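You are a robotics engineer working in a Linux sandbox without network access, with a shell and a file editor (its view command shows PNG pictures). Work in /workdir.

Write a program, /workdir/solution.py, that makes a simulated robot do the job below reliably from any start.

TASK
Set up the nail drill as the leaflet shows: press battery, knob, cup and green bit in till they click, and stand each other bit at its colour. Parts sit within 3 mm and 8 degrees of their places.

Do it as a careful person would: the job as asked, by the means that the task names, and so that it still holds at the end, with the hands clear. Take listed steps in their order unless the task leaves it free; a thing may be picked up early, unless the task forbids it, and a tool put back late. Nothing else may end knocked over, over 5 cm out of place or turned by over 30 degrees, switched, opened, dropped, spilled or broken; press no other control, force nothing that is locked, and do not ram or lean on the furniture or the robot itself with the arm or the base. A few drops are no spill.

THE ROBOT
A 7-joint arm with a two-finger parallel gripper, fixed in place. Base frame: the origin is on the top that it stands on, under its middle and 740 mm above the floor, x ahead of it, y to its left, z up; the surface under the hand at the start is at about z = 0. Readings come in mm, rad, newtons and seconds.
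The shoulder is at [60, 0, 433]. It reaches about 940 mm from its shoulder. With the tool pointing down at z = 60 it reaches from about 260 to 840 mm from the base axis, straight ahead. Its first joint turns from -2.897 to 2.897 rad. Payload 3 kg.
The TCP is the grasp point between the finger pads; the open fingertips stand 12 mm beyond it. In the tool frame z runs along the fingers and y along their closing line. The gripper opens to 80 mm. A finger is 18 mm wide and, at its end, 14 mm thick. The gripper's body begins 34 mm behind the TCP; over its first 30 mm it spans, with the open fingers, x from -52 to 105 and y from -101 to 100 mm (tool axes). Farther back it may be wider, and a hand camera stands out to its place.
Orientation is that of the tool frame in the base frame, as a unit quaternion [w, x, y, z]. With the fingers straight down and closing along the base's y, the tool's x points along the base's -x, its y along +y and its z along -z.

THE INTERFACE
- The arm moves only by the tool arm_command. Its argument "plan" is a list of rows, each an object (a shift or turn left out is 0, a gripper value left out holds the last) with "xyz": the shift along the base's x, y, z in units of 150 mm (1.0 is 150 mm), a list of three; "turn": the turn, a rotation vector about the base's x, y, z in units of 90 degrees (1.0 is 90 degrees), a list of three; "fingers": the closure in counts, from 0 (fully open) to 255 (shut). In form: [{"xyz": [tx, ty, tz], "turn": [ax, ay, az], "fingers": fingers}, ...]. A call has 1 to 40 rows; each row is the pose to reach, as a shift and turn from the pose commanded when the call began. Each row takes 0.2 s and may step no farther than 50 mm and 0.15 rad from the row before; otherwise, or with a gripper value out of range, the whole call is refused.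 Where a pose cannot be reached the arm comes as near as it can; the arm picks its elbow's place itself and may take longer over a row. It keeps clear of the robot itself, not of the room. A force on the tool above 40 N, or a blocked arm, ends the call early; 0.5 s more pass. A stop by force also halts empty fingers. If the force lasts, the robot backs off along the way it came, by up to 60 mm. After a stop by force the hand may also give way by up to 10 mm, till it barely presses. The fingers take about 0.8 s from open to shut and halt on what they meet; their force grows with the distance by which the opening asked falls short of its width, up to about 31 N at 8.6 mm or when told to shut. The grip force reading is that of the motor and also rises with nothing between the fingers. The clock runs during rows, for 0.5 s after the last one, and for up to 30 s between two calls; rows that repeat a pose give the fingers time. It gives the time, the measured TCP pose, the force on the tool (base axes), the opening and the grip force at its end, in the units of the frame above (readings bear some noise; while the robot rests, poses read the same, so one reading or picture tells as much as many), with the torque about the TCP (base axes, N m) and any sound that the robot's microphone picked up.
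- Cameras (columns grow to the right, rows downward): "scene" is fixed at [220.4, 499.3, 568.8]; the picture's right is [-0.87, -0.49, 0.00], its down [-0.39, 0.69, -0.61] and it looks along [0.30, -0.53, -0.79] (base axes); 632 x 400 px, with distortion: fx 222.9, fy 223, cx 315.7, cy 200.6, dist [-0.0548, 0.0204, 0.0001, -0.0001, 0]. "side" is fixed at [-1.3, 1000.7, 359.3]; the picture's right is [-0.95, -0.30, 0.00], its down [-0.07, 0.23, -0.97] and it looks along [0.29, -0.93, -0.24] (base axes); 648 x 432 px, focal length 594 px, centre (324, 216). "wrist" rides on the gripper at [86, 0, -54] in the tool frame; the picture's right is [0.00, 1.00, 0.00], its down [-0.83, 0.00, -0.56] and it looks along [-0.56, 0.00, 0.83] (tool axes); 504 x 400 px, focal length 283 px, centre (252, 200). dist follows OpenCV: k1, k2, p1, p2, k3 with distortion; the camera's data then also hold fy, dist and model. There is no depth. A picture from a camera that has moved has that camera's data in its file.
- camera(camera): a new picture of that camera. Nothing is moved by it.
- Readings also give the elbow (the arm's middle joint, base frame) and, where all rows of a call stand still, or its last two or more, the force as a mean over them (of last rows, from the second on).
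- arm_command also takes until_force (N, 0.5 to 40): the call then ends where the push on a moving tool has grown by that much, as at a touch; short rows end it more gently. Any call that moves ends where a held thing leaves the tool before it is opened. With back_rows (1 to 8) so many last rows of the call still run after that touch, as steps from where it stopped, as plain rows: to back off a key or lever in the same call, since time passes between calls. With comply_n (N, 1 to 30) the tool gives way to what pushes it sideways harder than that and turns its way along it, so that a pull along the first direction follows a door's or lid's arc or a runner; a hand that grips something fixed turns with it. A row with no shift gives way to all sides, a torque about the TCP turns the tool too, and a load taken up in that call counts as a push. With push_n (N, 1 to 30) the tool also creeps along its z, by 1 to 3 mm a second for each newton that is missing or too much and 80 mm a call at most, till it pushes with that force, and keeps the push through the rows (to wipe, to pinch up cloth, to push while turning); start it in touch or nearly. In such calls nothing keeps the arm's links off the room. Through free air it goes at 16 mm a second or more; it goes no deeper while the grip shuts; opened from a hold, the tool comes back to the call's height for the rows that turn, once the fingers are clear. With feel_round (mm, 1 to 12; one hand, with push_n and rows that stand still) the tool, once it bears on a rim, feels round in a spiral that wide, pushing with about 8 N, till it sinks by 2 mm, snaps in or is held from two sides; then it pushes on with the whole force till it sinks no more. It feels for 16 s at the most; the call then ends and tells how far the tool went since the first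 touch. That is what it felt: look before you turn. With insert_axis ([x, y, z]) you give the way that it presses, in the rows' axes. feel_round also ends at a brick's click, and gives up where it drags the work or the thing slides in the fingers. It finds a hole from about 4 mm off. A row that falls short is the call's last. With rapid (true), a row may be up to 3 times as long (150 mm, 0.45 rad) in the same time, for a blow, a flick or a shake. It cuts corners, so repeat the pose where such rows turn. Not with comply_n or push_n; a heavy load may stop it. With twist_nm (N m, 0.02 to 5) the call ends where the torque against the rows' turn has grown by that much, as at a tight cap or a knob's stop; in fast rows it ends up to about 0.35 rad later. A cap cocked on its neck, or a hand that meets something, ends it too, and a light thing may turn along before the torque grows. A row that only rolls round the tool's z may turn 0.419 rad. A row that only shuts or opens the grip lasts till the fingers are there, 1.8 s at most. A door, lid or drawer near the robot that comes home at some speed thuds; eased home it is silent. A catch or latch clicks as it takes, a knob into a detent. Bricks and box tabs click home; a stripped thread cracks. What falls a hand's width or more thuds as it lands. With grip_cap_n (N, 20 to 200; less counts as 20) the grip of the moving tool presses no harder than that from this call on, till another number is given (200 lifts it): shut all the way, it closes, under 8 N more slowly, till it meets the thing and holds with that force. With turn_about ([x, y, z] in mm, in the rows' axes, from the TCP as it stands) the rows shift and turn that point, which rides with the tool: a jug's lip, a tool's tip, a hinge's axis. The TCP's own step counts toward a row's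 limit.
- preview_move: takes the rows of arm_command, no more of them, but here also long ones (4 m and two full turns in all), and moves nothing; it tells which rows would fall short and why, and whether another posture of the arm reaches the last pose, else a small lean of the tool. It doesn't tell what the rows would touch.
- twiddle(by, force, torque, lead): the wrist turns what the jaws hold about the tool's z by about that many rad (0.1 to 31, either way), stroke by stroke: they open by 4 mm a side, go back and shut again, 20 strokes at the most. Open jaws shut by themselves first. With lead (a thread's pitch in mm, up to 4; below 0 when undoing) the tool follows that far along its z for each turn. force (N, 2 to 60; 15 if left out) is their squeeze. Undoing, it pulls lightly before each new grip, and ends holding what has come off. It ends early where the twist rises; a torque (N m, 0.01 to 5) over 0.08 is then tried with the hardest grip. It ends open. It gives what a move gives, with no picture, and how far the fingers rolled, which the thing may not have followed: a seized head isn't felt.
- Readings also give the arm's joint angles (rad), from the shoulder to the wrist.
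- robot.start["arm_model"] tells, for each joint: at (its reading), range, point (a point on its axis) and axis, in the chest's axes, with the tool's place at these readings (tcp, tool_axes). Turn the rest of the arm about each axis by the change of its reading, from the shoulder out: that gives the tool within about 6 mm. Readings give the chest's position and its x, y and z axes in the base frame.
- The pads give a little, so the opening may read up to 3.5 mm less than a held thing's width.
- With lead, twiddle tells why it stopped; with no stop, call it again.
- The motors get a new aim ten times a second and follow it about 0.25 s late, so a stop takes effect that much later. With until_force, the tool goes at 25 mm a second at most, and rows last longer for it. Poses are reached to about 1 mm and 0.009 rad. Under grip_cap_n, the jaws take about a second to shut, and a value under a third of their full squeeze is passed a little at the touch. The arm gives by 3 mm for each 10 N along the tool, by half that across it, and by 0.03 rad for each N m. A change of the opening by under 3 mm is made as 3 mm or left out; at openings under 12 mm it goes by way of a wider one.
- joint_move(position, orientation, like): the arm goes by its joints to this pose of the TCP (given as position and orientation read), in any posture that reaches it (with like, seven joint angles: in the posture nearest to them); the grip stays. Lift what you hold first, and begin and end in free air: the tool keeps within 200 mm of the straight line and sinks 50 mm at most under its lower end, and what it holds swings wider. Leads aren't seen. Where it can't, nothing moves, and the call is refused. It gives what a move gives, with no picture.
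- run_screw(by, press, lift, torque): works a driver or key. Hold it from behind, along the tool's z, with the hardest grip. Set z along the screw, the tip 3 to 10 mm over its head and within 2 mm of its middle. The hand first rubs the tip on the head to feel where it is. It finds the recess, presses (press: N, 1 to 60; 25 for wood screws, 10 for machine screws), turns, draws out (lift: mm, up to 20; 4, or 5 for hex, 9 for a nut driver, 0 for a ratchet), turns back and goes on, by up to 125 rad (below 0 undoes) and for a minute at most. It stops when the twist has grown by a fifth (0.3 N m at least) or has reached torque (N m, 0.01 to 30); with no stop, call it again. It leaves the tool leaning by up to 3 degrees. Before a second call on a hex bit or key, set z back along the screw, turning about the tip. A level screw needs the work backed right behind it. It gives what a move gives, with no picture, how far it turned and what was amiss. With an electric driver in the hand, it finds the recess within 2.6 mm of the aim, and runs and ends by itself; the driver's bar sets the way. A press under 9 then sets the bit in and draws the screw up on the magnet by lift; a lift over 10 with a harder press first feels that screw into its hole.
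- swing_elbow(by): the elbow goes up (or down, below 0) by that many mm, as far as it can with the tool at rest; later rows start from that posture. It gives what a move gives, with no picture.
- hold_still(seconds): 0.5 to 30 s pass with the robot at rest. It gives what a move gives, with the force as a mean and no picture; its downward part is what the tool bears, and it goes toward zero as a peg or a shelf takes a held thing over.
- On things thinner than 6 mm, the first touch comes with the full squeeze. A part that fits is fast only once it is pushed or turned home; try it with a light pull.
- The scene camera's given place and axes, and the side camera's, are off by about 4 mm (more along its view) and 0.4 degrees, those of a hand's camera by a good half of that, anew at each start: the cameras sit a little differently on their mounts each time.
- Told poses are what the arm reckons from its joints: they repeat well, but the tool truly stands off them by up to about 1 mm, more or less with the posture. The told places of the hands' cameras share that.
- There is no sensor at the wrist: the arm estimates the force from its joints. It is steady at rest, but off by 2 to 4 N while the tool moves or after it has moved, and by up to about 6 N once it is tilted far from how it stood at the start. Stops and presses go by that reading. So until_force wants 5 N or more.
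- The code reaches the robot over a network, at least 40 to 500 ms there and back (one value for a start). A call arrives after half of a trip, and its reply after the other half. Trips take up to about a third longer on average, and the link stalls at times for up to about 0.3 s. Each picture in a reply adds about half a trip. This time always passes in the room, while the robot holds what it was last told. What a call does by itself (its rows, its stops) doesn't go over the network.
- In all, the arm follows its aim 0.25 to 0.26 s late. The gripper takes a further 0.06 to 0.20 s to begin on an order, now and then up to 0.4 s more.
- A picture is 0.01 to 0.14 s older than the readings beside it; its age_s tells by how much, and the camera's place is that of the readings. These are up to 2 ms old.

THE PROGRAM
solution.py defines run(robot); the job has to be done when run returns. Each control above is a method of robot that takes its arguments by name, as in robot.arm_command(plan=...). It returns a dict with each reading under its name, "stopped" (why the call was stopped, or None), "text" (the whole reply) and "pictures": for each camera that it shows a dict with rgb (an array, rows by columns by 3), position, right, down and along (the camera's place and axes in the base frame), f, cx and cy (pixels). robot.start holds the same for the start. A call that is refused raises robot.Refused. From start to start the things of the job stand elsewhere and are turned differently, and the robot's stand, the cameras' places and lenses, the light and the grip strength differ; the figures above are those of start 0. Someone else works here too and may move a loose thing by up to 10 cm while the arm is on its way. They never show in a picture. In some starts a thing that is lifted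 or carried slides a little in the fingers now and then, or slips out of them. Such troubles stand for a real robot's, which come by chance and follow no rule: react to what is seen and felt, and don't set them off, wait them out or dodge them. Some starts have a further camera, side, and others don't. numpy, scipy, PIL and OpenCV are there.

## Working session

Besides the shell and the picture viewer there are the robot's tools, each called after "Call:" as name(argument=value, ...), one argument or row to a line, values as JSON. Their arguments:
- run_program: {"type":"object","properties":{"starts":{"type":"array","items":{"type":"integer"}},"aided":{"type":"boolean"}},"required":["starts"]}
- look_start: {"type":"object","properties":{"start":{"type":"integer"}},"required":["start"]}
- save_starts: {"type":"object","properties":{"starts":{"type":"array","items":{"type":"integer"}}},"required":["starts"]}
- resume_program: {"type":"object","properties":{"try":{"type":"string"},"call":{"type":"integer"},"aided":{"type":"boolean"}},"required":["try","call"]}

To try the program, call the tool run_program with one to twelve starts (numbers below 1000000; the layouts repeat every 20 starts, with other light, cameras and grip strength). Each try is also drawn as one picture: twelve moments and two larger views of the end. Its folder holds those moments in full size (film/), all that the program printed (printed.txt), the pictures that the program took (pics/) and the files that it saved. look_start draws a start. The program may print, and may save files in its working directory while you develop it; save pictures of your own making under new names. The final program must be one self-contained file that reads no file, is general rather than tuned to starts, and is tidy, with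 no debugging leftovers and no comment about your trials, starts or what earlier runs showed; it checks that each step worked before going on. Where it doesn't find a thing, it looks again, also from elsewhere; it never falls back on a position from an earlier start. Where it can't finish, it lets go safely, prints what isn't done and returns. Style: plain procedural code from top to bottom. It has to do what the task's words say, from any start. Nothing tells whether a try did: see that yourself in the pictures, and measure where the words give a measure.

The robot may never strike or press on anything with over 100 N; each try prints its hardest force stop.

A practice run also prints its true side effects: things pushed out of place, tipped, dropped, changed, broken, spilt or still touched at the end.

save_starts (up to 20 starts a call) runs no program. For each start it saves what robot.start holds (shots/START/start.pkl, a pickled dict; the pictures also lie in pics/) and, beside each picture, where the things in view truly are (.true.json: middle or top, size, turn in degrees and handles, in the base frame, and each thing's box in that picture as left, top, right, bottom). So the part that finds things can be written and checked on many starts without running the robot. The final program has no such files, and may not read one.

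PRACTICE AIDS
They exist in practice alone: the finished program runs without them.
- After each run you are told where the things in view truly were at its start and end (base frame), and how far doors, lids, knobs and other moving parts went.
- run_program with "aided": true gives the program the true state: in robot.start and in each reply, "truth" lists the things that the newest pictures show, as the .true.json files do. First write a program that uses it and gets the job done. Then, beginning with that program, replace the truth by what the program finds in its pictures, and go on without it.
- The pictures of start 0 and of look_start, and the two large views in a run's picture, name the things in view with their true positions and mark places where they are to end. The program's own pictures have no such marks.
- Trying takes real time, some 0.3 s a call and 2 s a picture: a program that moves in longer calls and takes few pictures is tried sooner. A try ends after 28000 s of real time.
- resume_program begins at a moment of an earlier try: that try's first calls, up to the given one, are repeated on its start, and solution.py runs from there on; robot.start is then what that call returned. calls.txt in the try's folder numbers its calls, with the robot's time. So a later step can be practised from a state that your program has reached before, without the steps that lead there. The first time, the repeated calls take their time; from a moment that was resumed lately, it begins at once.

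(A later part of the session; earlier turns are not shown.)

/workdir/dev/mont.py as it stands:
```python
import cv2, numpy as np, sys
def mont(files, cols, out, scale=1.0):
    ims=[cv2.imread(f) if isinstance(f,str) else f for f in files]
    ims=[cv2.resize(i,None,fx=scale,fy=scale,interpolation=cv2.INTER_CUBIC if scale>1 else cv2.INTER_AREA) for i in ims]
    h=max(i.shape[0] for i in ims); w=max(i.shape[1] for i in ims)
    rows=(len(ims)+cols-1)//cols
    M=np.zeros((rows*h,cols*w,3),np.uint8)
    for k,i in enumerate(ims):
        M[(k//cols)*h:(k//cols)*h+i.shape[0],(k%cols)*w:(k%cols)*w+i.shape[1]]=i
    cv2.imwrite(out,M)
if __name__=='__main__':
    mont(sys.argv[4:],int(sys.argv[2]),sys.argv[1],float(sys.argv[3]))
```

```bash
cd /workdir; cat src/a_head.py src/c_parts.py src/f_find.py
```

```text
"""Set up the nail drill: battery, knob, cup, handpiece, green bit, then the other bits.

Lengths are in mm. A pose is a pair (position, rotation matrix) in the base frame.
"""
import cv2
import numpy as np
from scipy.spatial import ConvexHull
from scipy.spatial.transform import Rotation

X, Y, Z = np.eye(3)

# What the program knows at the moment: its state (see run) and the poses of the things that it has found.
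state = {}
things = {}
dice = np.random.default_rng(0)


class Failed(Exception):
    """A step did not work."""


# ---------------------------------------------------------------- geometry

def unit(v):
    v = np.asarray(v, float)
    return v / (np.linalg.norm(v, axis=-1, keepdims=True) + 1e-12)


def turn(vector):
    return Rotation.from_rotvec(vector).as_matrix()


def turn_between(start, end):
    return Rotation.from_matrix(end @ start.T).as_rotvec()


def heading(angle):
    return np.stack([np.cos(angle), np.sin(angle), 0 * angle], -1)


def frame(z, x=X):
    """The rotation with this z axis whose x axis is nearest to x."""
    z = unit(z)
    if abs(unit(x) @ z) > 0.9999:
        x = np.roll(z, 1)
    x = unit(x - z * (x @ z))
    return np.stack([x, np.cross(z, x), z], 1)


def angle_between(a, b):
    return np.degrees(np.arccos(np.clip(unit(a) @ unit(b), -1, 1)))


def compose(a, b):
    return a[0] + a[1] @ b[0], a[1] @ b[1]


def inverse(pose):
    return -pose[1].T @ pose[0], pose[1].T


def apply(pose, points):
    return np.asarray(points, float) @ pose[1].T + pose[0]


def shifted(pose, shift):
    return pose[0] + shift, pose[1]


def grid(*axes):
    return np.stack(np.meshgrid(*axes, indexing='ij'), -1).reshape(-1, len(axes))



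# ---------------------------------------------------------------- the things and their shapes

def piece(colour, points):
    """A convex piece of a thing: its colour, its corners, the planes that bound it and a ball that holds it."""
    hull = ConvexHull(points)
    middle = (hull.min_bound + hull.max_bound) / 2
    return dict(colour=colour, corners=hull.points[hull.vertices], planes=np.unique(hull.equations.round(4), axis=0),
                middle=middle, radius=np.linalg.norm(hull.points - middle, axis=1).max())


def lathe(colour, *outline, at=(0, 0)):
    """A round piece from its outline of (z, radius) pairs."""
    circle = heading(np.linspace(0, 2 * np.pi, 32, endpoint=False))
    return piece(colour, np.vstack([circle * radius + (*at, z) for z, radius in outline]))


def slab(colour, length, width, low, high, corner, at=(0, 0)):
    """A box with rounded upright edges."""
    arcs = heading(np.linspace(0, 2 * np.pi, 24, endpoint=False) + np.pi / 24)
    rim = arcs * corner + np.sign(arcs) * (length / 2 - corner, width / 2 - corner, 0)
    return piece(colour, np.vstack([rim + (*at, low), rim + (*at, high)]))


def bit(colour, *head):
    return [lathe(colour, *head), lathe('metal', (0, 1.1), (0.6, 1.55), (26, 1.55))]


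RINGS = {'yellow': (-48, -36), 'blue': (-16, -36), 'red': (16, -36), 'black': (48, -36)}
BITS = ('green', *RINGS)
BOARDS = ('first board', 'second board')
LEAFLET_UP = np.array([0.5, 0, 0.866])
BOARD = [slab('wood', 170, 240, -20, 0, 5)]

# The first piece of a part is the one it is known by. A part's origin is at the end that goes in, its z runs
# to the other end. The origin of the dock and of a board is in its top, the leaflet's in its lower edge.
SHAPES = {
    'dock': [slab('white', 170, 110, -38, -0.2, 12.5), lathe('pink', (0, 15.5), (0.1, 15.5), at=(56, 22))]
    + [lathe(colour, (0, 8.85), (0.1, 8.85), at=at) for colour, at in RINGS.items()],
    'leaflet': [piece('white', grid([0, 3], [-210, 210], [0, 305]) @ np.array([X, Y, LEAFLET_UP]))],
    'first board': BOARD,
    'second board': BOARD,
    'battery': [slab('black', 34.6, 20.6, 0.3, 57.4, 1)]
    + [piece('pink', grid([-16, 16], [10.3 * side, 10.4 * side], [48.5, 54.5])) for side in (1, -1)],
    'knob': [lathe('grey', (18.1, 13.2), (18.2, 13.2)), lathe('metal', (15.7, 14.9), (18.1, 13.2)),
             lathe('metal', (0, 14.9), (15.7, 14.9))],
    'cup': [lathe('pink', (12.3, 14.8), (43.8, 14.8)), lathe('pink', (0, 4.2), (1, 5), (12.3, 5)),
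            lathe('hollow', (43.8, 10.5), (43.9, 10.5))],
    'handpiece': [lathe('orange', (0, 9), (1, 10), (61.4, 10)), lathe('black', (61.4, 10), (68, 8.5)),
                  lathe('black', (68, 8.5), (93.3, 7.5)), lathe('metal', (93.3, 7.5), (109.7, 5.8))],
    'green': bit('green', (26, 4.9), (38, 4.9), (44, 3.7), (49, 1.2)),
    'black': bit('black', (26, 2.7), (30, 5.6), (35, 6.4), (41, 5.1), (44, 2)),
    'red': bit('red', (26, 3.45), (43.5, 5.2), (47, 2.9)),
    'blue': bit('blue', (26, 6), (30, 6), (48, 2.5)),
    'yellow': bit('yellow', (26, 4.95), (45.6, 4.95))}

# In the leaflet's order. grip: the height on the part to hold it at; seat: where its origin belongs on the dock
# (on the handpiece, for the green bit); depth: how far it goes in there; sunk: how far it goes into a board;
# play: how far beside its way in it may come down and still find it.
PARTS = {
    'battery': dict(grip=48, seat=(-56, 22, -26), depth=26, sunk=0, play=1.5, clicks=True),
    'knob': dict(grip=11, seat=(0, 20, 0), depth=11, sunk=0, play=1.2, clicks=True),
    'cup': dict(grip=33, seat=(56, 22, -12), depth=12, sunk=12, play=1.5, clicks=True),
    'handpiece': dict(grip=80, seat=(56, 22, 4), depth=28, sunk=16, play=1.5, clicks=False),
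    'green': dict(grip=36, seat=(0, 0, 94), depth=16, sunk=15, play=1.2, clicks=True),
    'black': dict(grip=35.5, seat=(*RINGS['black'], -18), depth=18, sunk=15, play=2, clicks=False),
    'red': dict(grip=41, seat=(*RINGS['red'], -18), depth=18, sunk=15, play=2, clicks=False),
    'blue': dict(grip=33, seat=(*RINGS['blue'], -18), depth=18, sunk=15, play=2, clicks=False),
    'yellow': dict(grip=37, seat=(*RINGS['yellow'], -18), depth=18, sunk=15, play=2, clicks=False)}


def corners_of(name):
    return np.vstack([each['corners'] for each in SHAPES[name]])


def size_of(name):
    return np.ptp(corners_of(name), axis=0)


def middle_of(name, pose):
    corners = corners_of(name)
    return apply(pose, (corners.min(0) + corners.max(0)) / 2)


def base_of(name):
    return 'handpiece' if name == 'green' else 'dock'


def seat_of(name):
    return compose(things[base_of(name)], upright(*PARTS[name]['seat']))


def blocks_of(name, pose):
    """The obstacles that a thing makes."""
    if name == 'leaflet':
        return [block(compose(pose, (LEAFLET_UP * 152 + (87, 0, -50), frame(LEAFLET_UP))), (204, 424, 310))]
    blocks = []
    for each in SHAPES[name]:
        size = np.ptp(each['corners'], axis=0)
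        if size.min() > 1:
            rounded = name in PARTS and name != 'battery'
            blocks.append(block((apply(pose, each['middle']), pose[1]), np.maximum(size, (5, 5, 0)), rounded))
    if name == 'dock':
        blocks.append(block(compose(pose, upright(0, 20, 5.5)), (6, 6, 11), True))
    return blocks


def fixed_blocks():
    return [TABLE] + STAND + state['walls']


def loose_blocks(*but):
    poses = [*things.items(), *((name, seat_of(name)) for name in state['doubted'] if base_of(name) in things)]
    return [each for name, pose in poses if name not in but for each in blocks_of(name, pose)]


def obstacles(*but):
    """All that the hand has to keep clear of."""
    return fixed_blocks() + loose_blocks(*but)


# ---------------------------------------------------------------- finding things in pictures

CELL = 4.0
PLAN_X, PLAN_Y = np.arange(-500, 1000, CELL), np.arange(-900, 1000, CELL)


def around(length, width):
    """Points on the outline of a rectangle."""
    points = grid(np.linspace(-1, 1, 5), np.linspace(-1, 1, 7))
    return points[abs(points).max(1) == 1] * (length / 2, width / 2)


# What tells the large things from above: the height of their origin, then (colour, height, places, weight).
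BOARD_MARKS = 20, [('wood', 20, around(152, 222), 1), ('wood', 20, around(80, 110), 0.5),
                   ('mat', 0, around(200, 270), 1)]
MARKS = {
    'leaflet': (0, [('mat', 0, grid([-14], np.linspace(-200, 200, 11)), 1), ('mat', 0, grid([0], [-228, 228]), 1.5)]
                + [('white', z, grid([z * 0.577], np.linspace(-200, 200, 9)), 1) for z in (12, 80, 160)]),
    'dock': (40, [('white', 40, around(150, 96), 0.4), ('mat', 0, around(220, 160), 0.3), ('pink', 40, [(56, 22)], 4)]
             + [(colour, 40, [at], 4) for colour, at in RINGS.items()]),
    'first board': BOARD_MARKS,
    'second board': BOARD_MARKS}


def balance_colours(views):
    """Sets the white balance by the pale green mat."""
    logs = np.log(np.vstack([cv2.blur(view['image'], (5, 5))[::4, ::4].reshape(-1, 3) for view in views]) + 0.004)
    tints = (logs - logs[:, 1:2])[(abs(logs[:, 0] - logs[:, 2]) < 0.25) & (logs[:, 1] > -1.5)]
    green = -tints.sum(1)
    mat = np.median(tints[green > np.percentile(green, 70)], 0)
    for _ in range(8):
        mat = tints[np.linalg.norm(tints - mat, axis=1) < 0.04].mean(0)
    state['balance'] = (np.exp(-mat) * (0.87, 1, 0.93)).astype(np.float32)


def uncovered(view, solids_):
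    """A mask of the pixels that show none of these solids."""
    mask = np.ones(view['image'].shape[:2], np.float32)
    for pose, each, _ in solids_:
        corners = apply(pose, each['corners'])
        if (apply(inverse(eye_of(view)), corners)[:, 2] > 10).any():
            cv2.fillConvexPoly(mask, cv2.convexHull(np.clip(project(view, corners), -2e4, 2e4).astype(np.int32)), 0)
    return cv2.erode(mask, np.ones((5, 5)))


def from_above(views, colour, height):
    """A map of a level: from 1 where the views show this colour to -1 where they show another; 0 where unseen."""
    points = grid(PLAN_X, PLAN_Y, [height]).reshape(len(PLAN_X), -1, 3)
    total, count = 0, 0.01
    for view in views:
        pixels = np.clip(project(view, points), -9, 9999)
        seen = in_picture(view, pixels) * sample(uncovered(view, solids(view, *things)), pixels)
        total, count = total + seen * (2 * sample(picture_likeness(view, colour), pixels) - 1), count + seen
    return (total / count).astype(np.float32)


def mat_edges(views):
    """The edges of as much of the mat as the views show: their outward directions and distances."""
    mat = cv2.erode((from_above(views, 'mat', 0) > 0.6).astype(np.uint8), np.ones((7, 7)))
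    _, labels, stats, _ = cv2.connectedComponentsWithStats(mat)
    cells = np.argwhere((mat > 0) & (stats[labels, cv2.CC_STAT_AREA] > 300))
    if len(cells) < 3:
        raise Failed('the mat was not found')
    corners = cv2.convexHull((cells * CELL + (PLAN_X[0], PLAN_Y[0])).astype(np.float32))
    edges = ConvexHull(cv2.approxPolyDP(corners, 12, True)[:, 0]).equations
    return edges[:, :2], -edges[:, 2]


def inside_mat(points):
    """How far points lie within the mat's edges."""
    outward, distances = state['mat']
    return (distances - points[..., :2] @ outward.T).min(-1)


def walls_round_mat():
    """Walls along the mat's edges, but for those beside the robot."""
    return [block((np.r_[outward * (distance + 505), 0], frame(Z, np.r_[outward, 0])), (1000, 4000, 4000))
            for outward, distance in zip(*state['mat']) if distance - outward @ SHOULDER[:2] > 300]


def merit(rows):
    """How strongly pictures speak for a pose: borne out outline counts for it, the rest against it."""
    return (support(rows) - 0.22).sum()


def balanced_merit(rows):
    """Like merit, but the long sides of an outline count for little more than its ends."""
    return 4 * (support(rows) - 0.22) @ rows[:, 8]


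def is_there(rows):
    return len(rows) > 12 and support(rows).mean() > 0.3


def search_large(name, views):
    """The likeliest pose of the leaflet, the dock or a board."""
    height, marks = MARKS[name]
    maps = [cv2.GaussianBlur(cv2.dilate(from_above(views, colour, z), np.ones((3 if len(places) == 1 else 1,) * 2)),
                             (0, 0), 0.7) for colour, z, places, _ in marks]
    cells = grid(PLAN_X, PLAN_Y, [10])
    taken = inside_mat(cells) < 45
    for other in list(MARKS)[:list(MARKS).index(name)]:
        taken |= distance_to(blocks_of(other, things[other])[0], cells) < 45
    best = -np.inf, None
    for yaw in np.arange(0, 2 * np.pi, 0.06):
        score = -1000 * taken.reshape(maps[0].shape).astype(np.float32)
        for level, (_, _, places, weight) in zip(maps, marks):
            for shift in np.rint(np.asarray(places) @ turn(Z * yaw)[:2, :2].T / CELL).astype(int):
                score += weight * np.roll(level, -shift, (0, 1))
        if score.max() > best[0]:
            i, j = np.unravel_index(score.argmax(), score.shape)
            best = score.max(), upright(PLAN_X[i], PLAN_Y[j], height, yaw)
    return fit(name, best[1], views, (10, 10, 0.3, 0.01, 0.01, 4), (10, 8, 6, 4, 2, 2))[0]


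def spots(name, views, count):
    """Places where the views agree on a patch of the part's colour and size."""
    main = SHAPES[name][0]
    responses, points = [], []
    for view in views:
        others = solids(view, name)
        alike = [solid for solid in others if solid[1]['colour'] == main['colour'] and solid[1] is not PLATE]
        alike += [(things['leaflet'], SHAPES['leaflet'][0], 0)] * ('leaflet' in things) + others[:2 * len(FINGER)]
        like = picture_likeness(view, main['colour']) * uncovered(view, alike)
        size = view['focal'] * np.sort(np.ptp(main['corners'], axis=0))[1] / eye_of(view)[0][2]
        response = cv2.GaussianBlur(like, (0, 0), 0.3 * size) - cv2.GaussianBlur(like, (0, 0), size)
        responses.append(response)
        peaks = np.argwhere((response == cv2.dilate(response, np.ones((int(size) | 1,) * 2))) & (response > 0.08))
        for peak in peaks[np.argsort(-response[tuple(peaks.T)])[:25]]:
            eye, ray = eye_of(view)[0], rays(view, peak[::-1])
            if ray[2] < -0.3:
                points.append(eye + np.outer((np.arange(4, 90, 3.0) - eye[2]) / ray[2], ray))
    if not points:
        return []
    points = np.vstack(points)
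    points = points[inside_mat(points) > -30]
    total, seen_by = np.zeros(len(points)), np.zeros(len(points))
    for view, response in zip(views, responses if len(points) else []):
        pixels = np.clip(project(view, points), -9, 9999)
        seen = in_picture(view, pixels) & ~hidden(view, points, solids(view, name))
        total, seen_by = total + seen * sample(response, pixels[None])[0], seen_by + seen
    scores = total / (seen_by + 0.7) - 0.0005 * abs(points[:, 2] - 35)
    found = []
    while len(found) < count and len(points) and scores.max() > 0.04:
        found.append(points[scores.argmax()])
        scores[np.linalg.norm((points - found[-1]) * (1, 1, 0.4), axis=1) < main['radius'] * 1.2] = 0
    return found


def attitudes(name):
    """The ways that a part may stand or lie."""
    headings = heading(np.arange(12) * np.pi / 6)
    if name == 'battery':
        return [frame(z, x) for level in headings[:6] for z, x in ((Z, level), (level, Z), (level, np.cross(Z, level)))]
    leaning = [frame(level + Z * rise) for rise in (-0.5, 1) for level in headings[::2]]
    return [np.eye(3), frame(-Z)] + [frame(level) for level in headings] + leaning


def ground_under(points):
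    """The height of the mat, the board or the dock that lies under each point."""
    ground = 0
    for name in ('dock', *BOARDS):
        if name in things:
            over = (abs(apply(inverse(things[name]), points)[..., :2]) < size_of(name)[:2] / 2).all(-1)
            ground = np.maximum(ground, things[name][0][2] * over)
    return ground


def floating(name, pose):
    """How far a part in this pose would float over what bears it: in a board's hole if it can, and out of it.

    An upright part goes all the way into a hole, one that leans may stick at any depth.
    """
    corners = apply(pose, corners_of(name))
    ground = ground_under(corners)
    lowest = (corners[:, 2] - ground).argmin()
    height, lean = corners[lowest, 2] - ground[lowest], angle_between(pose[1][:, 2], Z)
    sunk = PARTS[name]['sunk'] * (lean < 50 and 0 < ground[lowest] < 30)
    return np.array([height + (sunk if lean < 10 else np.clip(-height, 0, sunk)), height])


def search_part(name, views, count=9, guesses=()):
    """The poses of a part that the views speak for, the likeliest first, each with its merit."""
    def worth(found):
        return merit(found[1]) / (1 + (abs(floating(name, found[0])).min() / (0.03 * distance)) ** 2)

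    main, candidates = SHAPES[name][0], []
    groups = [[(spot - rotation @ main['middle'], rotation) for rotation in attitudes(name)]
              for spot in spots(name, views, count)]
    groups = [[shifted(pose, -Z * floating(name, pose)[0]) for pose in group] for group in groups]
    for group in [[guess] for guess in guesses] + groups:
        spot = apply(group[0], main['middle'])
        near = [view for view in views if in_picture(view, project(view, spot))]
        if not near:
            continue
        distance = np.mean([np.linalg.norm(eye_of(view)[0] - spot) for view in near])
        coarse = np.clip((1600 + 60 * main['radius']) / distance, 5, 18)
        tried = [fit(name, pose, near, (8, 8, 3, 10, 10, 15), (coarse, 0.6 * coarse)) for pose in group]
        poses = [pose for pose, _ in sorted(tried, key=worth)[-6:]]
        best = max((fit(name, pose, near, (5, 5, 5, 15, 15, 15), (6, 4, 2, 2)) for pose in poses), key=worth)
        for slide in (-0.5, 0.5):
            pose = compose(best[0], upright(0, 0, slide * main['radius']))
            best = max(best, fit(name, pose, near, (5, 5, 5, 15, 15, 15), (coarse, 6, 4, 2, 2)), key=worth)
        upended = compose(best[0], (2 * main['middle'], turn(X * np.pi)))
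        best = max(best, fit(name, upended, near, (2, 2, 2, 3, 3, 3), (3, 2, 2)), key=worth)
        if is_there(best[1]) and abs(floating(name, best[0])).min() < 0.04 * distance:
            candidates.append((worth(best) * support(best[1]).mean(), best[0]))
            if candidates[-1][0] > 30 and len(group) > 1:
                break
    return sorted(candidates, key=lambda each: -each[0])
```

```bash
cd /workdir; cat src/e_see.py; cat dev/lib.py; cat dev/sub.py
```

```text
# ---------------------------------------------------------------- seeing

# Hue, its leeway, and the saturations at which the colour begins to count and counts in full.
HUES = {'red': (358, 10, 0.38, 0.55), 'pink': (346, 24, 0.15, 0.26), 'orange': (22, 10, 0.26, 0.36),
        'yellow': (51, 12, 0.42, 0.6), 'green': (135, 30, 0.3, 0.5), 'blue': (232, 22, 0.25, 0.45),
        'wood': (43, 17, 0.12, 0.2)}


def ramp(value, none, full):
    return np.clip((value - none) / (full - none), 0, 1)


def light_level(image):
    """For each pixel, how bright the brighter things around it are."""
    value = cv2.medianBlur(image.max(2), 5)
    return cv2.GaussianBlur(cv2.dilate(value, np.ones((35, 35))), (0, 0), 10) + 0.01


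def snapshot():
    """A picture of the hand's camera, with what is needed to measure in it."""
    picture = state['robot'].camera(camera='wrist')['pictures']['wrist']
    image = np.asarray(picture['rgb'], np.float32) / 255
    axes = Rotation.from_matrix(np.array([picture['right'], picture['down'], picture['along']]).T).as_matrix()
    return dict(image=image, level=light_level(image), told=(np.array(picture['position'], float), axes),
                focal=picture['f'], centre=np.array([picture['cx'], picture['cy']]) - 0.5, gap=gap(),
                held={state['held']: compose(tool(), state['hold'])} if state['held'] else {})


def eye_of(view):
    return compose(view['told'], state['mount'])


def project(view, points):
    local = apply(inverse(eye_of(view)), points)
    return view['focal'] * local[..., :2] / np.maximum(local[..., 2:], 1) + view['centre']


def rays(view, pixels):
    local = (np.asarray(pixels, float) - view['centre']) / view['focal']
    return unit(np.concatenate([local, np.ones_like(local[..., :1])], -1)) @ eye_of(view)[1].T


def in_picture(view, pixels, border=3):
    return ((pixels > border) & (pixels < np.array(view['image'].shape[1::-1]) - 1 - border)).all(-1)


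def sample(image, pixels):
    return cv2.remap(image, pixels.astype(np.float32), None, cv2.INTER_LINEAR, borderMode=cv2.BORDER_REPLICATE)


def likeness(colour, rgb, level):
    """How much, from 0 to 1, the pixels of an image look like a colour."""
    rgb = rgb * state['balance'] + np.float32(0.004)
    hue, saturation, value = cv2.split(cv2.cvtColor(rgb, cv2.COLOR_RGB2HSV))
    if colour in HUES:
        middle, leeway, none, full = HUES[colour]
        like = ramp(abs((hue - middle + 180) % 360 - 180), 1.3 * leeway, 0.7 * leeway) * ramp(saturation, none, full)
        if colour in ('wood', 'pink'):
            like *= np.maximum(ramp(saturation, 0.58, 0.46), ramp(abs(hue - 330), 20, 14))
        return like * ramp(value, 0.04, 0.08)
    if colour == 'black':
        return ramp(value / level, 0.68, 0.45) * ramp(saturation, 0.55, 0.4)
    green = np.log(rgb[..., 1] ** 2 / (rgb[..., 0] * rgb[..., 2]))
    if colour == 'mat':
        return ramp(green, 0.09, 0.15) * ramp(abs(hue - 150), 85, 65) * ramp(saturation, 0.4, 0.3)
    return ramp(green, 0.18, 0.11) * ramp(saturation, 0.22, 0.14) * ramp(value / level, 0.25, 0.4)


def picture_likeness(view, colour):
    return likeness(colour, cv2.GaussianBlur(view['image'], (0, 0), 0.8), view['level'])


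FINGER = [piece('black', grid([-9, 9], [0, 14], [-5, TIP])),
          piece('metal', np.vstack([grid([-9, 9], [9, 14], [-2, TIP]), grid([-11, 11], [17, 28], [-24])])),
          piece('metal', np.vstack([grid([-11, 11], [17, 28], [-24]), grid([-12, 12], [0, 30], [-34])]))]
PLATE = piece('black', grid([-173, 173], [-173, 173], [-15, 15]))


def solids(view, *but):
    """What may stand in a view's way: (pose, piece, margin)."""
    hand = compose(eye_of(view), inverse(CAMERA))
    found = [(compose(hand, (Y * side * view['gap'] / 2, np.diag([side, side, 1.0]))), each, 0.7)
             for side in (1, -1) for each in FINGER]
    found.append((STAND[0][:2], PLATE, 3))
    return found + [(pose, each, 1 if name in PARTS else -1.2)
                    for name, pose in {**things, **view['held']}.items() if name not in but for each in SHAPES[name]]


def hidden(view, points, solids_):
    """Which points the camera cannot see because of these solids."""
    eye, blocked = eye_of(view)[0], np.zeros(len(points), bool)
    directions = unit(points - eye)
    for pose, each, margin in solids_:
        middle = apply(pose, each['middle']) - eye
        aside = (middle @ middle) - np.maximum(directions @ middle, 0) ** 2
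        near = np.flatnonzero(~blocked & (aside < (each['radius'] + 3) ** 2))
        if len(near):
            normals = each['planes'][:, :3] @ pose[1].T
            outside = normals @ (eye - pose[0]) + each['planes'][:, 3] - margin
            closing = (eye - points[near]) @ normals.T + 1e-9
            share = outside / closing
            enters = np.where(closing > 0, share, 0).max(1)
            blocked[near] = (enters < np.where(closing < 0, share, 1).min(1)) & (enters < 0.999)
    return blocked


def outline(name, pose, view, others):
    """The visible outline of a thing: for each piece its colour, points, their pixels and outward normals."""
    found = []
    for each in SHAPES[name]:
        corners = apply(pose, each['corners'])
        edge_on = np.ptp(each['corners'][:, 2]) < 1 and abs(unit(corners[0] - eye_of(view)[0]) @ pose[1][:, 2]) < 0.12
        if edge_on or (apply(inverse(eye_of(view)), corners)[:, 2] < 10).any():
            continue
        pixels = project(view, corners)
        hull = cv2.convexHull(pixels.astype(np.float32), returnPoints=False)[:, 0]
        hull = np.r_[hull, hull[0]]
        sides = np.diff(pixels[hull], axis=0)
        along = np.r_[0, np.cumsum(np.linalg.norm(sides, axis=1))]
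        marks = np.arange(0.5, along[-1], max(2, along[-1] / 160))
        points = np.stack([np.interp(marks, along, corners[hull, k]) for k in range(3)], 1)
        normals = unit(sides[np.searchsorted(along, marks) - 1, ::-1] * (1, -1))
        pixels = project(view, points)
        own = [(pose, other, -0.05) for other in SHAPES[name] if other is not each]
        keep = in_picture(view, pixels) & (points[:, 2] > -3) & ~hidden(view, points, others + own)
        for beside, near in ((2, others + own), (-2, others)):
            alike = [(at, other, max(margin, 0)) for at, other, margin in near if other['colour'] == each['colour']]
            keep &= ~hidden(view, eye_of(view)[0] + 3000 * rays(view, pixels + beside * normals), alike)
        if keep.any():
            found.append((each['colour'], points[keep], pixels[keep], normals[keep]))
    return found


def nearest_edges(view, colour, pixels, normals, reach):
    """How far along each normal a colour ends in the picture, and how clearly (0 to 1)."""
    steps = np.arange(-reach - 4.5, reach + 2.6, 0.5)
    line = pixels[:, None] + normals[:, None] * steps[:, None]
    rgb = sum(sample(view['image'], line + side * (normals[:, None, ::-1] * (1, -1))) for side in (-1, 0, 1)) / 3
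    change = np.linalg.norm(rgb[:, 4:] - rgb[:, :-4], axis=2)
    before, here, after = change[:, 6:-4], change[:, 7:-3], change[:, 8:-2]
    clearness = ramp(here / (rgb[:, 9:-5].mean(2) + 0.1), 0.05, 0.3) * (here >= np.maximum(before, after))
    if colour in ('metal', 'hollow'):
        clearness *= 0.6
    else:
        like = likeness(colour, rgb, sample(view['level'], pixels[:, None]))
        if colour == 'grey':
            own = sample(view['image'], (0.8 * pixels + 0.2 * pixels.mean(0))[:, None])
            like *= ramp(np.linalg.norm(rgb - own, axis=2) / (np.linalg.norm(own, axis=2) + 0.1), 0.12, 0.05)
        clearness *= np.maximum(like[:, 5:-9], 0.8 * like[:, :-14]) * (1 - 0.8 * like[:, 13:-1])
    preference = clearness * here ** 0.3 * np.exp(-0.5 * (steps[9:-5] / reach) ** 2)
    best = np.arange(len(pixels)), preference.argmax(1)
    nudge = (after[best] - before[best]) / (4 * here[best] - 2 * before[best] - 2 * after[best] + 1e-6)
    return steps[9:-5][best[1]] + 0.5 * np.clip(nudge, -0.5, 0.5), clearness[best]


def measure(name, pose, view, others, reach):
    """Compares a thing's outline with a picture.

    Gives rows of: the point (3), the pixels gained per mm that it moves (3), the pixels that are missing,
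    how clear the edge is and the weight that the row deserves among its likes.
    """
    rows = [np.zeros((0, 9))]
    for colour, points, pixels, normals in outline(name, pose, view, others):
        missing, clearness = nearest_edges(view, colour, pixels, normals, reach)
        slant = -(normals * (pixels - view['centre'])).sum(1)
        depth = apply(inverse(eye_of(view)), points)[:, 2:]
        gain = np.c_[normals * view['focal'], slant] @ eye_of(view)[1].T / depth
        rows.append(np.c_[points, gain, missing, clearness, (normals @ normals.T > 0.9).sum(1) ** -0.6])
    return np.vstack(rows)


def firmness(rows, missing, reach):
    """The weights of measured rows in a fit, with little say for those that disagree."""
    return rows[:, 7] * rows[:, 8] / (1 + (missing / (0.25 * reach)) ** 2) / (0.2 * reach) ** 2


def support(rows):
    """For each measured row, how well the picture bears the outline out."""
    return rows[:, 7] * np.exp(-0.5 * (rows[:, 6] / 1.2) ** 2)


def fit(name, pose, views, leeway, reaches=(6, 4, 2.5, 2, 2), axes=np.eye(3), pivot=None):
    """Lays a thing's shape over its outline in some views.

    leeway: how far it may shift (mm) and turn (degrees) along and about the axes. Gives the pose and its rows.
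    """
    pivot = SHAPES[name][0]['middle'] if pivot is None else pivot
    stiffness = np.diag(np.r_[leeway[:3], np.radians(leeway[3:]), 0.3] ** -2.0)
    others = [solids(view, name) for view in views]
    start, change = pose, np.zeros(7)
    for reach in reaches:
        rows = np.vstack([measure(name, pose, view, rest, reach) for view, rest in zip(views, others)])
        levers = np.cross(rows[:, :3] - apply(pose, pivot), rows[:, 3:6])
        slopes = np.c_[rows[:, 3:6] @ axes, levers @ axes, np.ones(len(rows))]
        wanted = rows[:, 6] + slopes[:, :6] @ change[:6]
        for ease in (3, 1.5, 1):
            weighted = slopes.T * firmness(rows, (wanted - slopes @ change) / ease, reach)
            change = np.linalg.solve(weighted @ slopes + stiffness, weighted @ wanted)
        rotation = turn(axes @ change[3:6]) @ start[1]
        pose = apply(start, pivot) + axes @ change[:3] - rotation @ pivot, rotation
    rows[:, 6] = wanted - slopes @ change
    return pose, rows


def calibrate(views):
    """Finds how the camera truly sits on the hand, and the dock's pose with it, from views of the dock."""
    stiffness = np.diag(np.array([2, 2, 4, 0.004, 0.004, 0.004, 20, 20, 0.5, 0.2]) ** -2.0)
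    start, change, state['mount'] = things['dock'], np.zeros(10), upright(0, 0, 0)
    for reach in (9, 7, 5, 3, 2, 2):
        rows, slopes = [], []
        for view in views:
            own = measure('dock', things['dock'], view, solids(view, 'dock'), reach)
            own = own[own[:, 2] > things['dock'][0][2] - 1]
            (eye, axes), points, gain = eye_of(view), own[:, :3], own[:, 3:6]
            rows.append(own)
            slopes.append(np.c_[-gain @ axes, np.cross(eye - points, gain) @ axes,
                                gain, np.cross(points - things['dock'][0], gain)[:, 2]])
        rows, slopes = np.vstack(rows), np.vstack(slopes)
        wanted = rows[:, 6] + slopes @ change
        for ease in (3, 1.5, 1):
            weighted = slopes.T * firmness(rows, (wanted - slopes @ change) / ease, reach) / 4
            change = np.linalg.solve(weighted @ slopes + stiffness, weighted @ wanted)
        state['mount'] = change[:3], turn(change[3:6])
        things['dock'] = start[0] + change[6:9], turn(Z * change[9]) @ start[1]
import sys,glob,pickle,os,time; sys.path.insert(0,'/workdir/dev')
from mont import mont
for _f in sorted(glob.glob('/workdir/src/*.py')): exec(compile(open(_f).read(),_f,'exec'))
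np.set_printoptions(suppress=True,linewidth=170,precision=2)
NAMES={44:'black',46:'yellow',47:'red',48:'blue',49:'green'}
def tname(t):
    n=t['name']
    if 'polishing' in n: return NAMES[int(t['size'][2])]
    if 'knob' not in n and 'drill' not in n and 'handpiece' not in n: return None
    for k in ('battery','knob','cup','handpiece','dock','leaflet','board'):
        if k in n: return k
def rdir(s): return sorted(glob.glob(f'/workdir/runs/*_start{s}'))[0]
def truths(r,T=None):
    T={} if T is None else T
    for t in r['truth']:
        n=tname(t)
        if not n: continue
        c=np.array(t['centre'],float); yaw=np.radians(t['yaw'])
        if n=='board': n='first board' if np.arctan2(c[1],c[0])>0.15 else 'second board'
        if n=='leaflet': p=compose(upright(c[0],c[1],0,yaw+np.pi/2),upright(-96.5,0,0))
        elif n in PARTS: p=upright(c[0],c[1],t['foot_top_z'][0],yaw)
        else: p=upright(c[0],c[1],40 if n=='dock' else 20,yaw)
        T[n]=dict(t,pose=p)
    return T
def rd(f): return pickle.load(open(f,'rb'))
STARTS=[100,101,110,114,103,107,109,112,115,116,117,119]
class FakeRobot:
    def camera(self,camera): return self.r
state.update(robot=FakeRobot(),mount=upright(0,0,0),balance=np.ones(3,np.float32),walls=[],held=None,heard='',doubted=[],brought=set(),missed=[])
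def view_of(f):
    r=rd(f); state['robot'].r=r; state['reading']=r['reading']; v=snapshot(); v['r']=r; v['name']=os.path.basename(f); return v
def quick_balance(views):
    im=np.vstack([v['image'][::4,::4].reshape(-1,3) for v in views])+1e-3; m=(im[:,1]>im[:,0]*1.04)&(im[:,1]>im[:,2])&(im[:,1]>.25)&(im[:,0]>im[:,1]*.6)
    L=np.log(im[m]); state['balance']=(np.exp(-np.median(L-L[:,1:2],0))*(0.87,1,0.93)).astype(np.float32)
def draw(v,items,zoom=3,half=None,at=None):
    im=cv2.cvtColor((np.clip(v['image']*state['balance'],0,1)**0.8*255).astype(np.uint8),cv2.COLOR_RGB2BGR)
    if half:
        c=project(v,at if at is not None else apply(items[0][1],Z*size_of(items[0][0])[2]/2)).round().astype(int); o=c-half
        im=cv2.warpAffine(im,np.float32([[1,0,-o[0]],[0,1,-o[1]]]),(2*half,2*half))
    else: o=np.zeros(2)
    im=cv2.resize(im,None,fx=zoom,fy=zoom,interpolation=cv2.INTER_CUBIC)
    for name,pose in items:
        for colour,P,u,n in outline(name,pose,v,solids(v,name)):
            d,c=nearest_edges(v,colour,u,n,2); s=c*np.exp(-.5*(d/1.2)**2)
            for a,b in zip(u,s):
                x,y=((a-o+.5)*zoom).astype(int); cv2.rectangle(im,(x,y),(x+(zoom>2),y+(zoom>2)),(0,255,0) if b>.3 else (255,0,255),-1)
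    return im
def first_truths(s):
    T={}
    for t in [dict(truth=json.load(open(f'/workdir/shots/{s%20}/pics/000_{c}.true.json'))['things']) for c in ('scene','wrist')]+[rd(f) for f in sorted(glob.glob(rdir(s)+'/*.pkl'),key=lambda f:-rd(f)['reading']['time_s'])]: truths(t,T)
    return T
import json
def world(s):
    t,st=rd(f'/workdir/out/world{s}.pkl'); things.clear(); things.update(t); state.update(st)
def show(ims,cols):
    os.system('rm -f /workdir/out/a.png'); mont(ims,cols,'/workdir/out/a.png')
def load(run,n):
    d=os.path.dirname(sorted(glob.glob(f'/workdir/runs/*_start{run}/v001.pkl'))[-1]) if isinstance(run,int) else run
    v,t,st,r,T=rd(f'{d}/v{n:03d}.pkl'); v['image']=v['image'].astype(np.float32)/255; v['level']=light_level(v['image'])
    things.clear(); things.update(t); state.update(st); state['reading']=r; v['T']=T
    if 'balance' not in st: state['balance']=np.ones(3,np.float32)
    return v
def plan_map(title='',extra=(),S=0.42):
    im=np.full((int(1100*S),int(1600*S),3),255,np.uint8)
    px=lambda P:np.c_[(850-P[:,1])*S,(900-P[:,0])*S].astype(np.int32)
    G=grid(np.arange(-200,900,8.),np.arange(-750,850,8.),[0]); 
    for p in px(G[inside_mat(G)>0]): cv2.circle(im,tuple(p),2,(215,235,215),-1)
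    for b in STAND[:3]: cv2.polylines(im,[cv2.convexHull(px(apply(b[:2],grid([-1,1],[-1,1],[-1,1])*b[2])))],True,(90,90,90),1)
    C=dict(green=(0,160,0),red=(0,0,255),blue=(255,0,0),yellow=(0,200,220),cup=(180,100,255),handpiece=(0,120,255))
    for n,p in list(things.items())+list(extra):
        P=apply(p,corners_of(n)) if n!='leaflet' else apply(blocks_of(n,p)[0][:2],grid([-1,1],[-1,1],[-1,1])*blocks_of(n,p)[0][2])
        h=cv2.convexHull(px(P))
        if n in PARTS: cv2.fillConvexPoly(im,h,C.get(n,(0,0,0))); cv2.circle(im,tuple(px(p[0][None])[0]),2,(0,0,0),-1)
        else: cv2.polylines(im,[h],True,(40,120,180) if 'board' in n else (0,0,0),1)
    for n,at in RINGS.items(): cv2.circle(im,tuple(px(apply(things['dock'],[(*at,0)]))[0]),3,C.get(n,(0,0,0)),1)
    cv2.putText(im,title,(4,20),0,.7,(0,0,200),2)
    return im
def stacked(poses): return np.array([p for p, _ in poses]), np.array([r for _, r in poses])
def slant_of(h): return np.degrees(np.arctan2(-h[1][0,2],-h[1][2,2]))
def sub(p,*pairs):
    s=open(p).read()
    for a,b in zip(pairs[::2],pairs[1::2]):
        assert s.count(a)==1,(p,a,s.count(a))
        s=s.replace(a,b)
    open(p,'w').write(s)
def between(p,a,b,new):
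    s=open(p).read(); i=s.index(a); j=s.index(b,i) if b else len(s); open(p,'w').write(s[:i]+new+s[j:])
```

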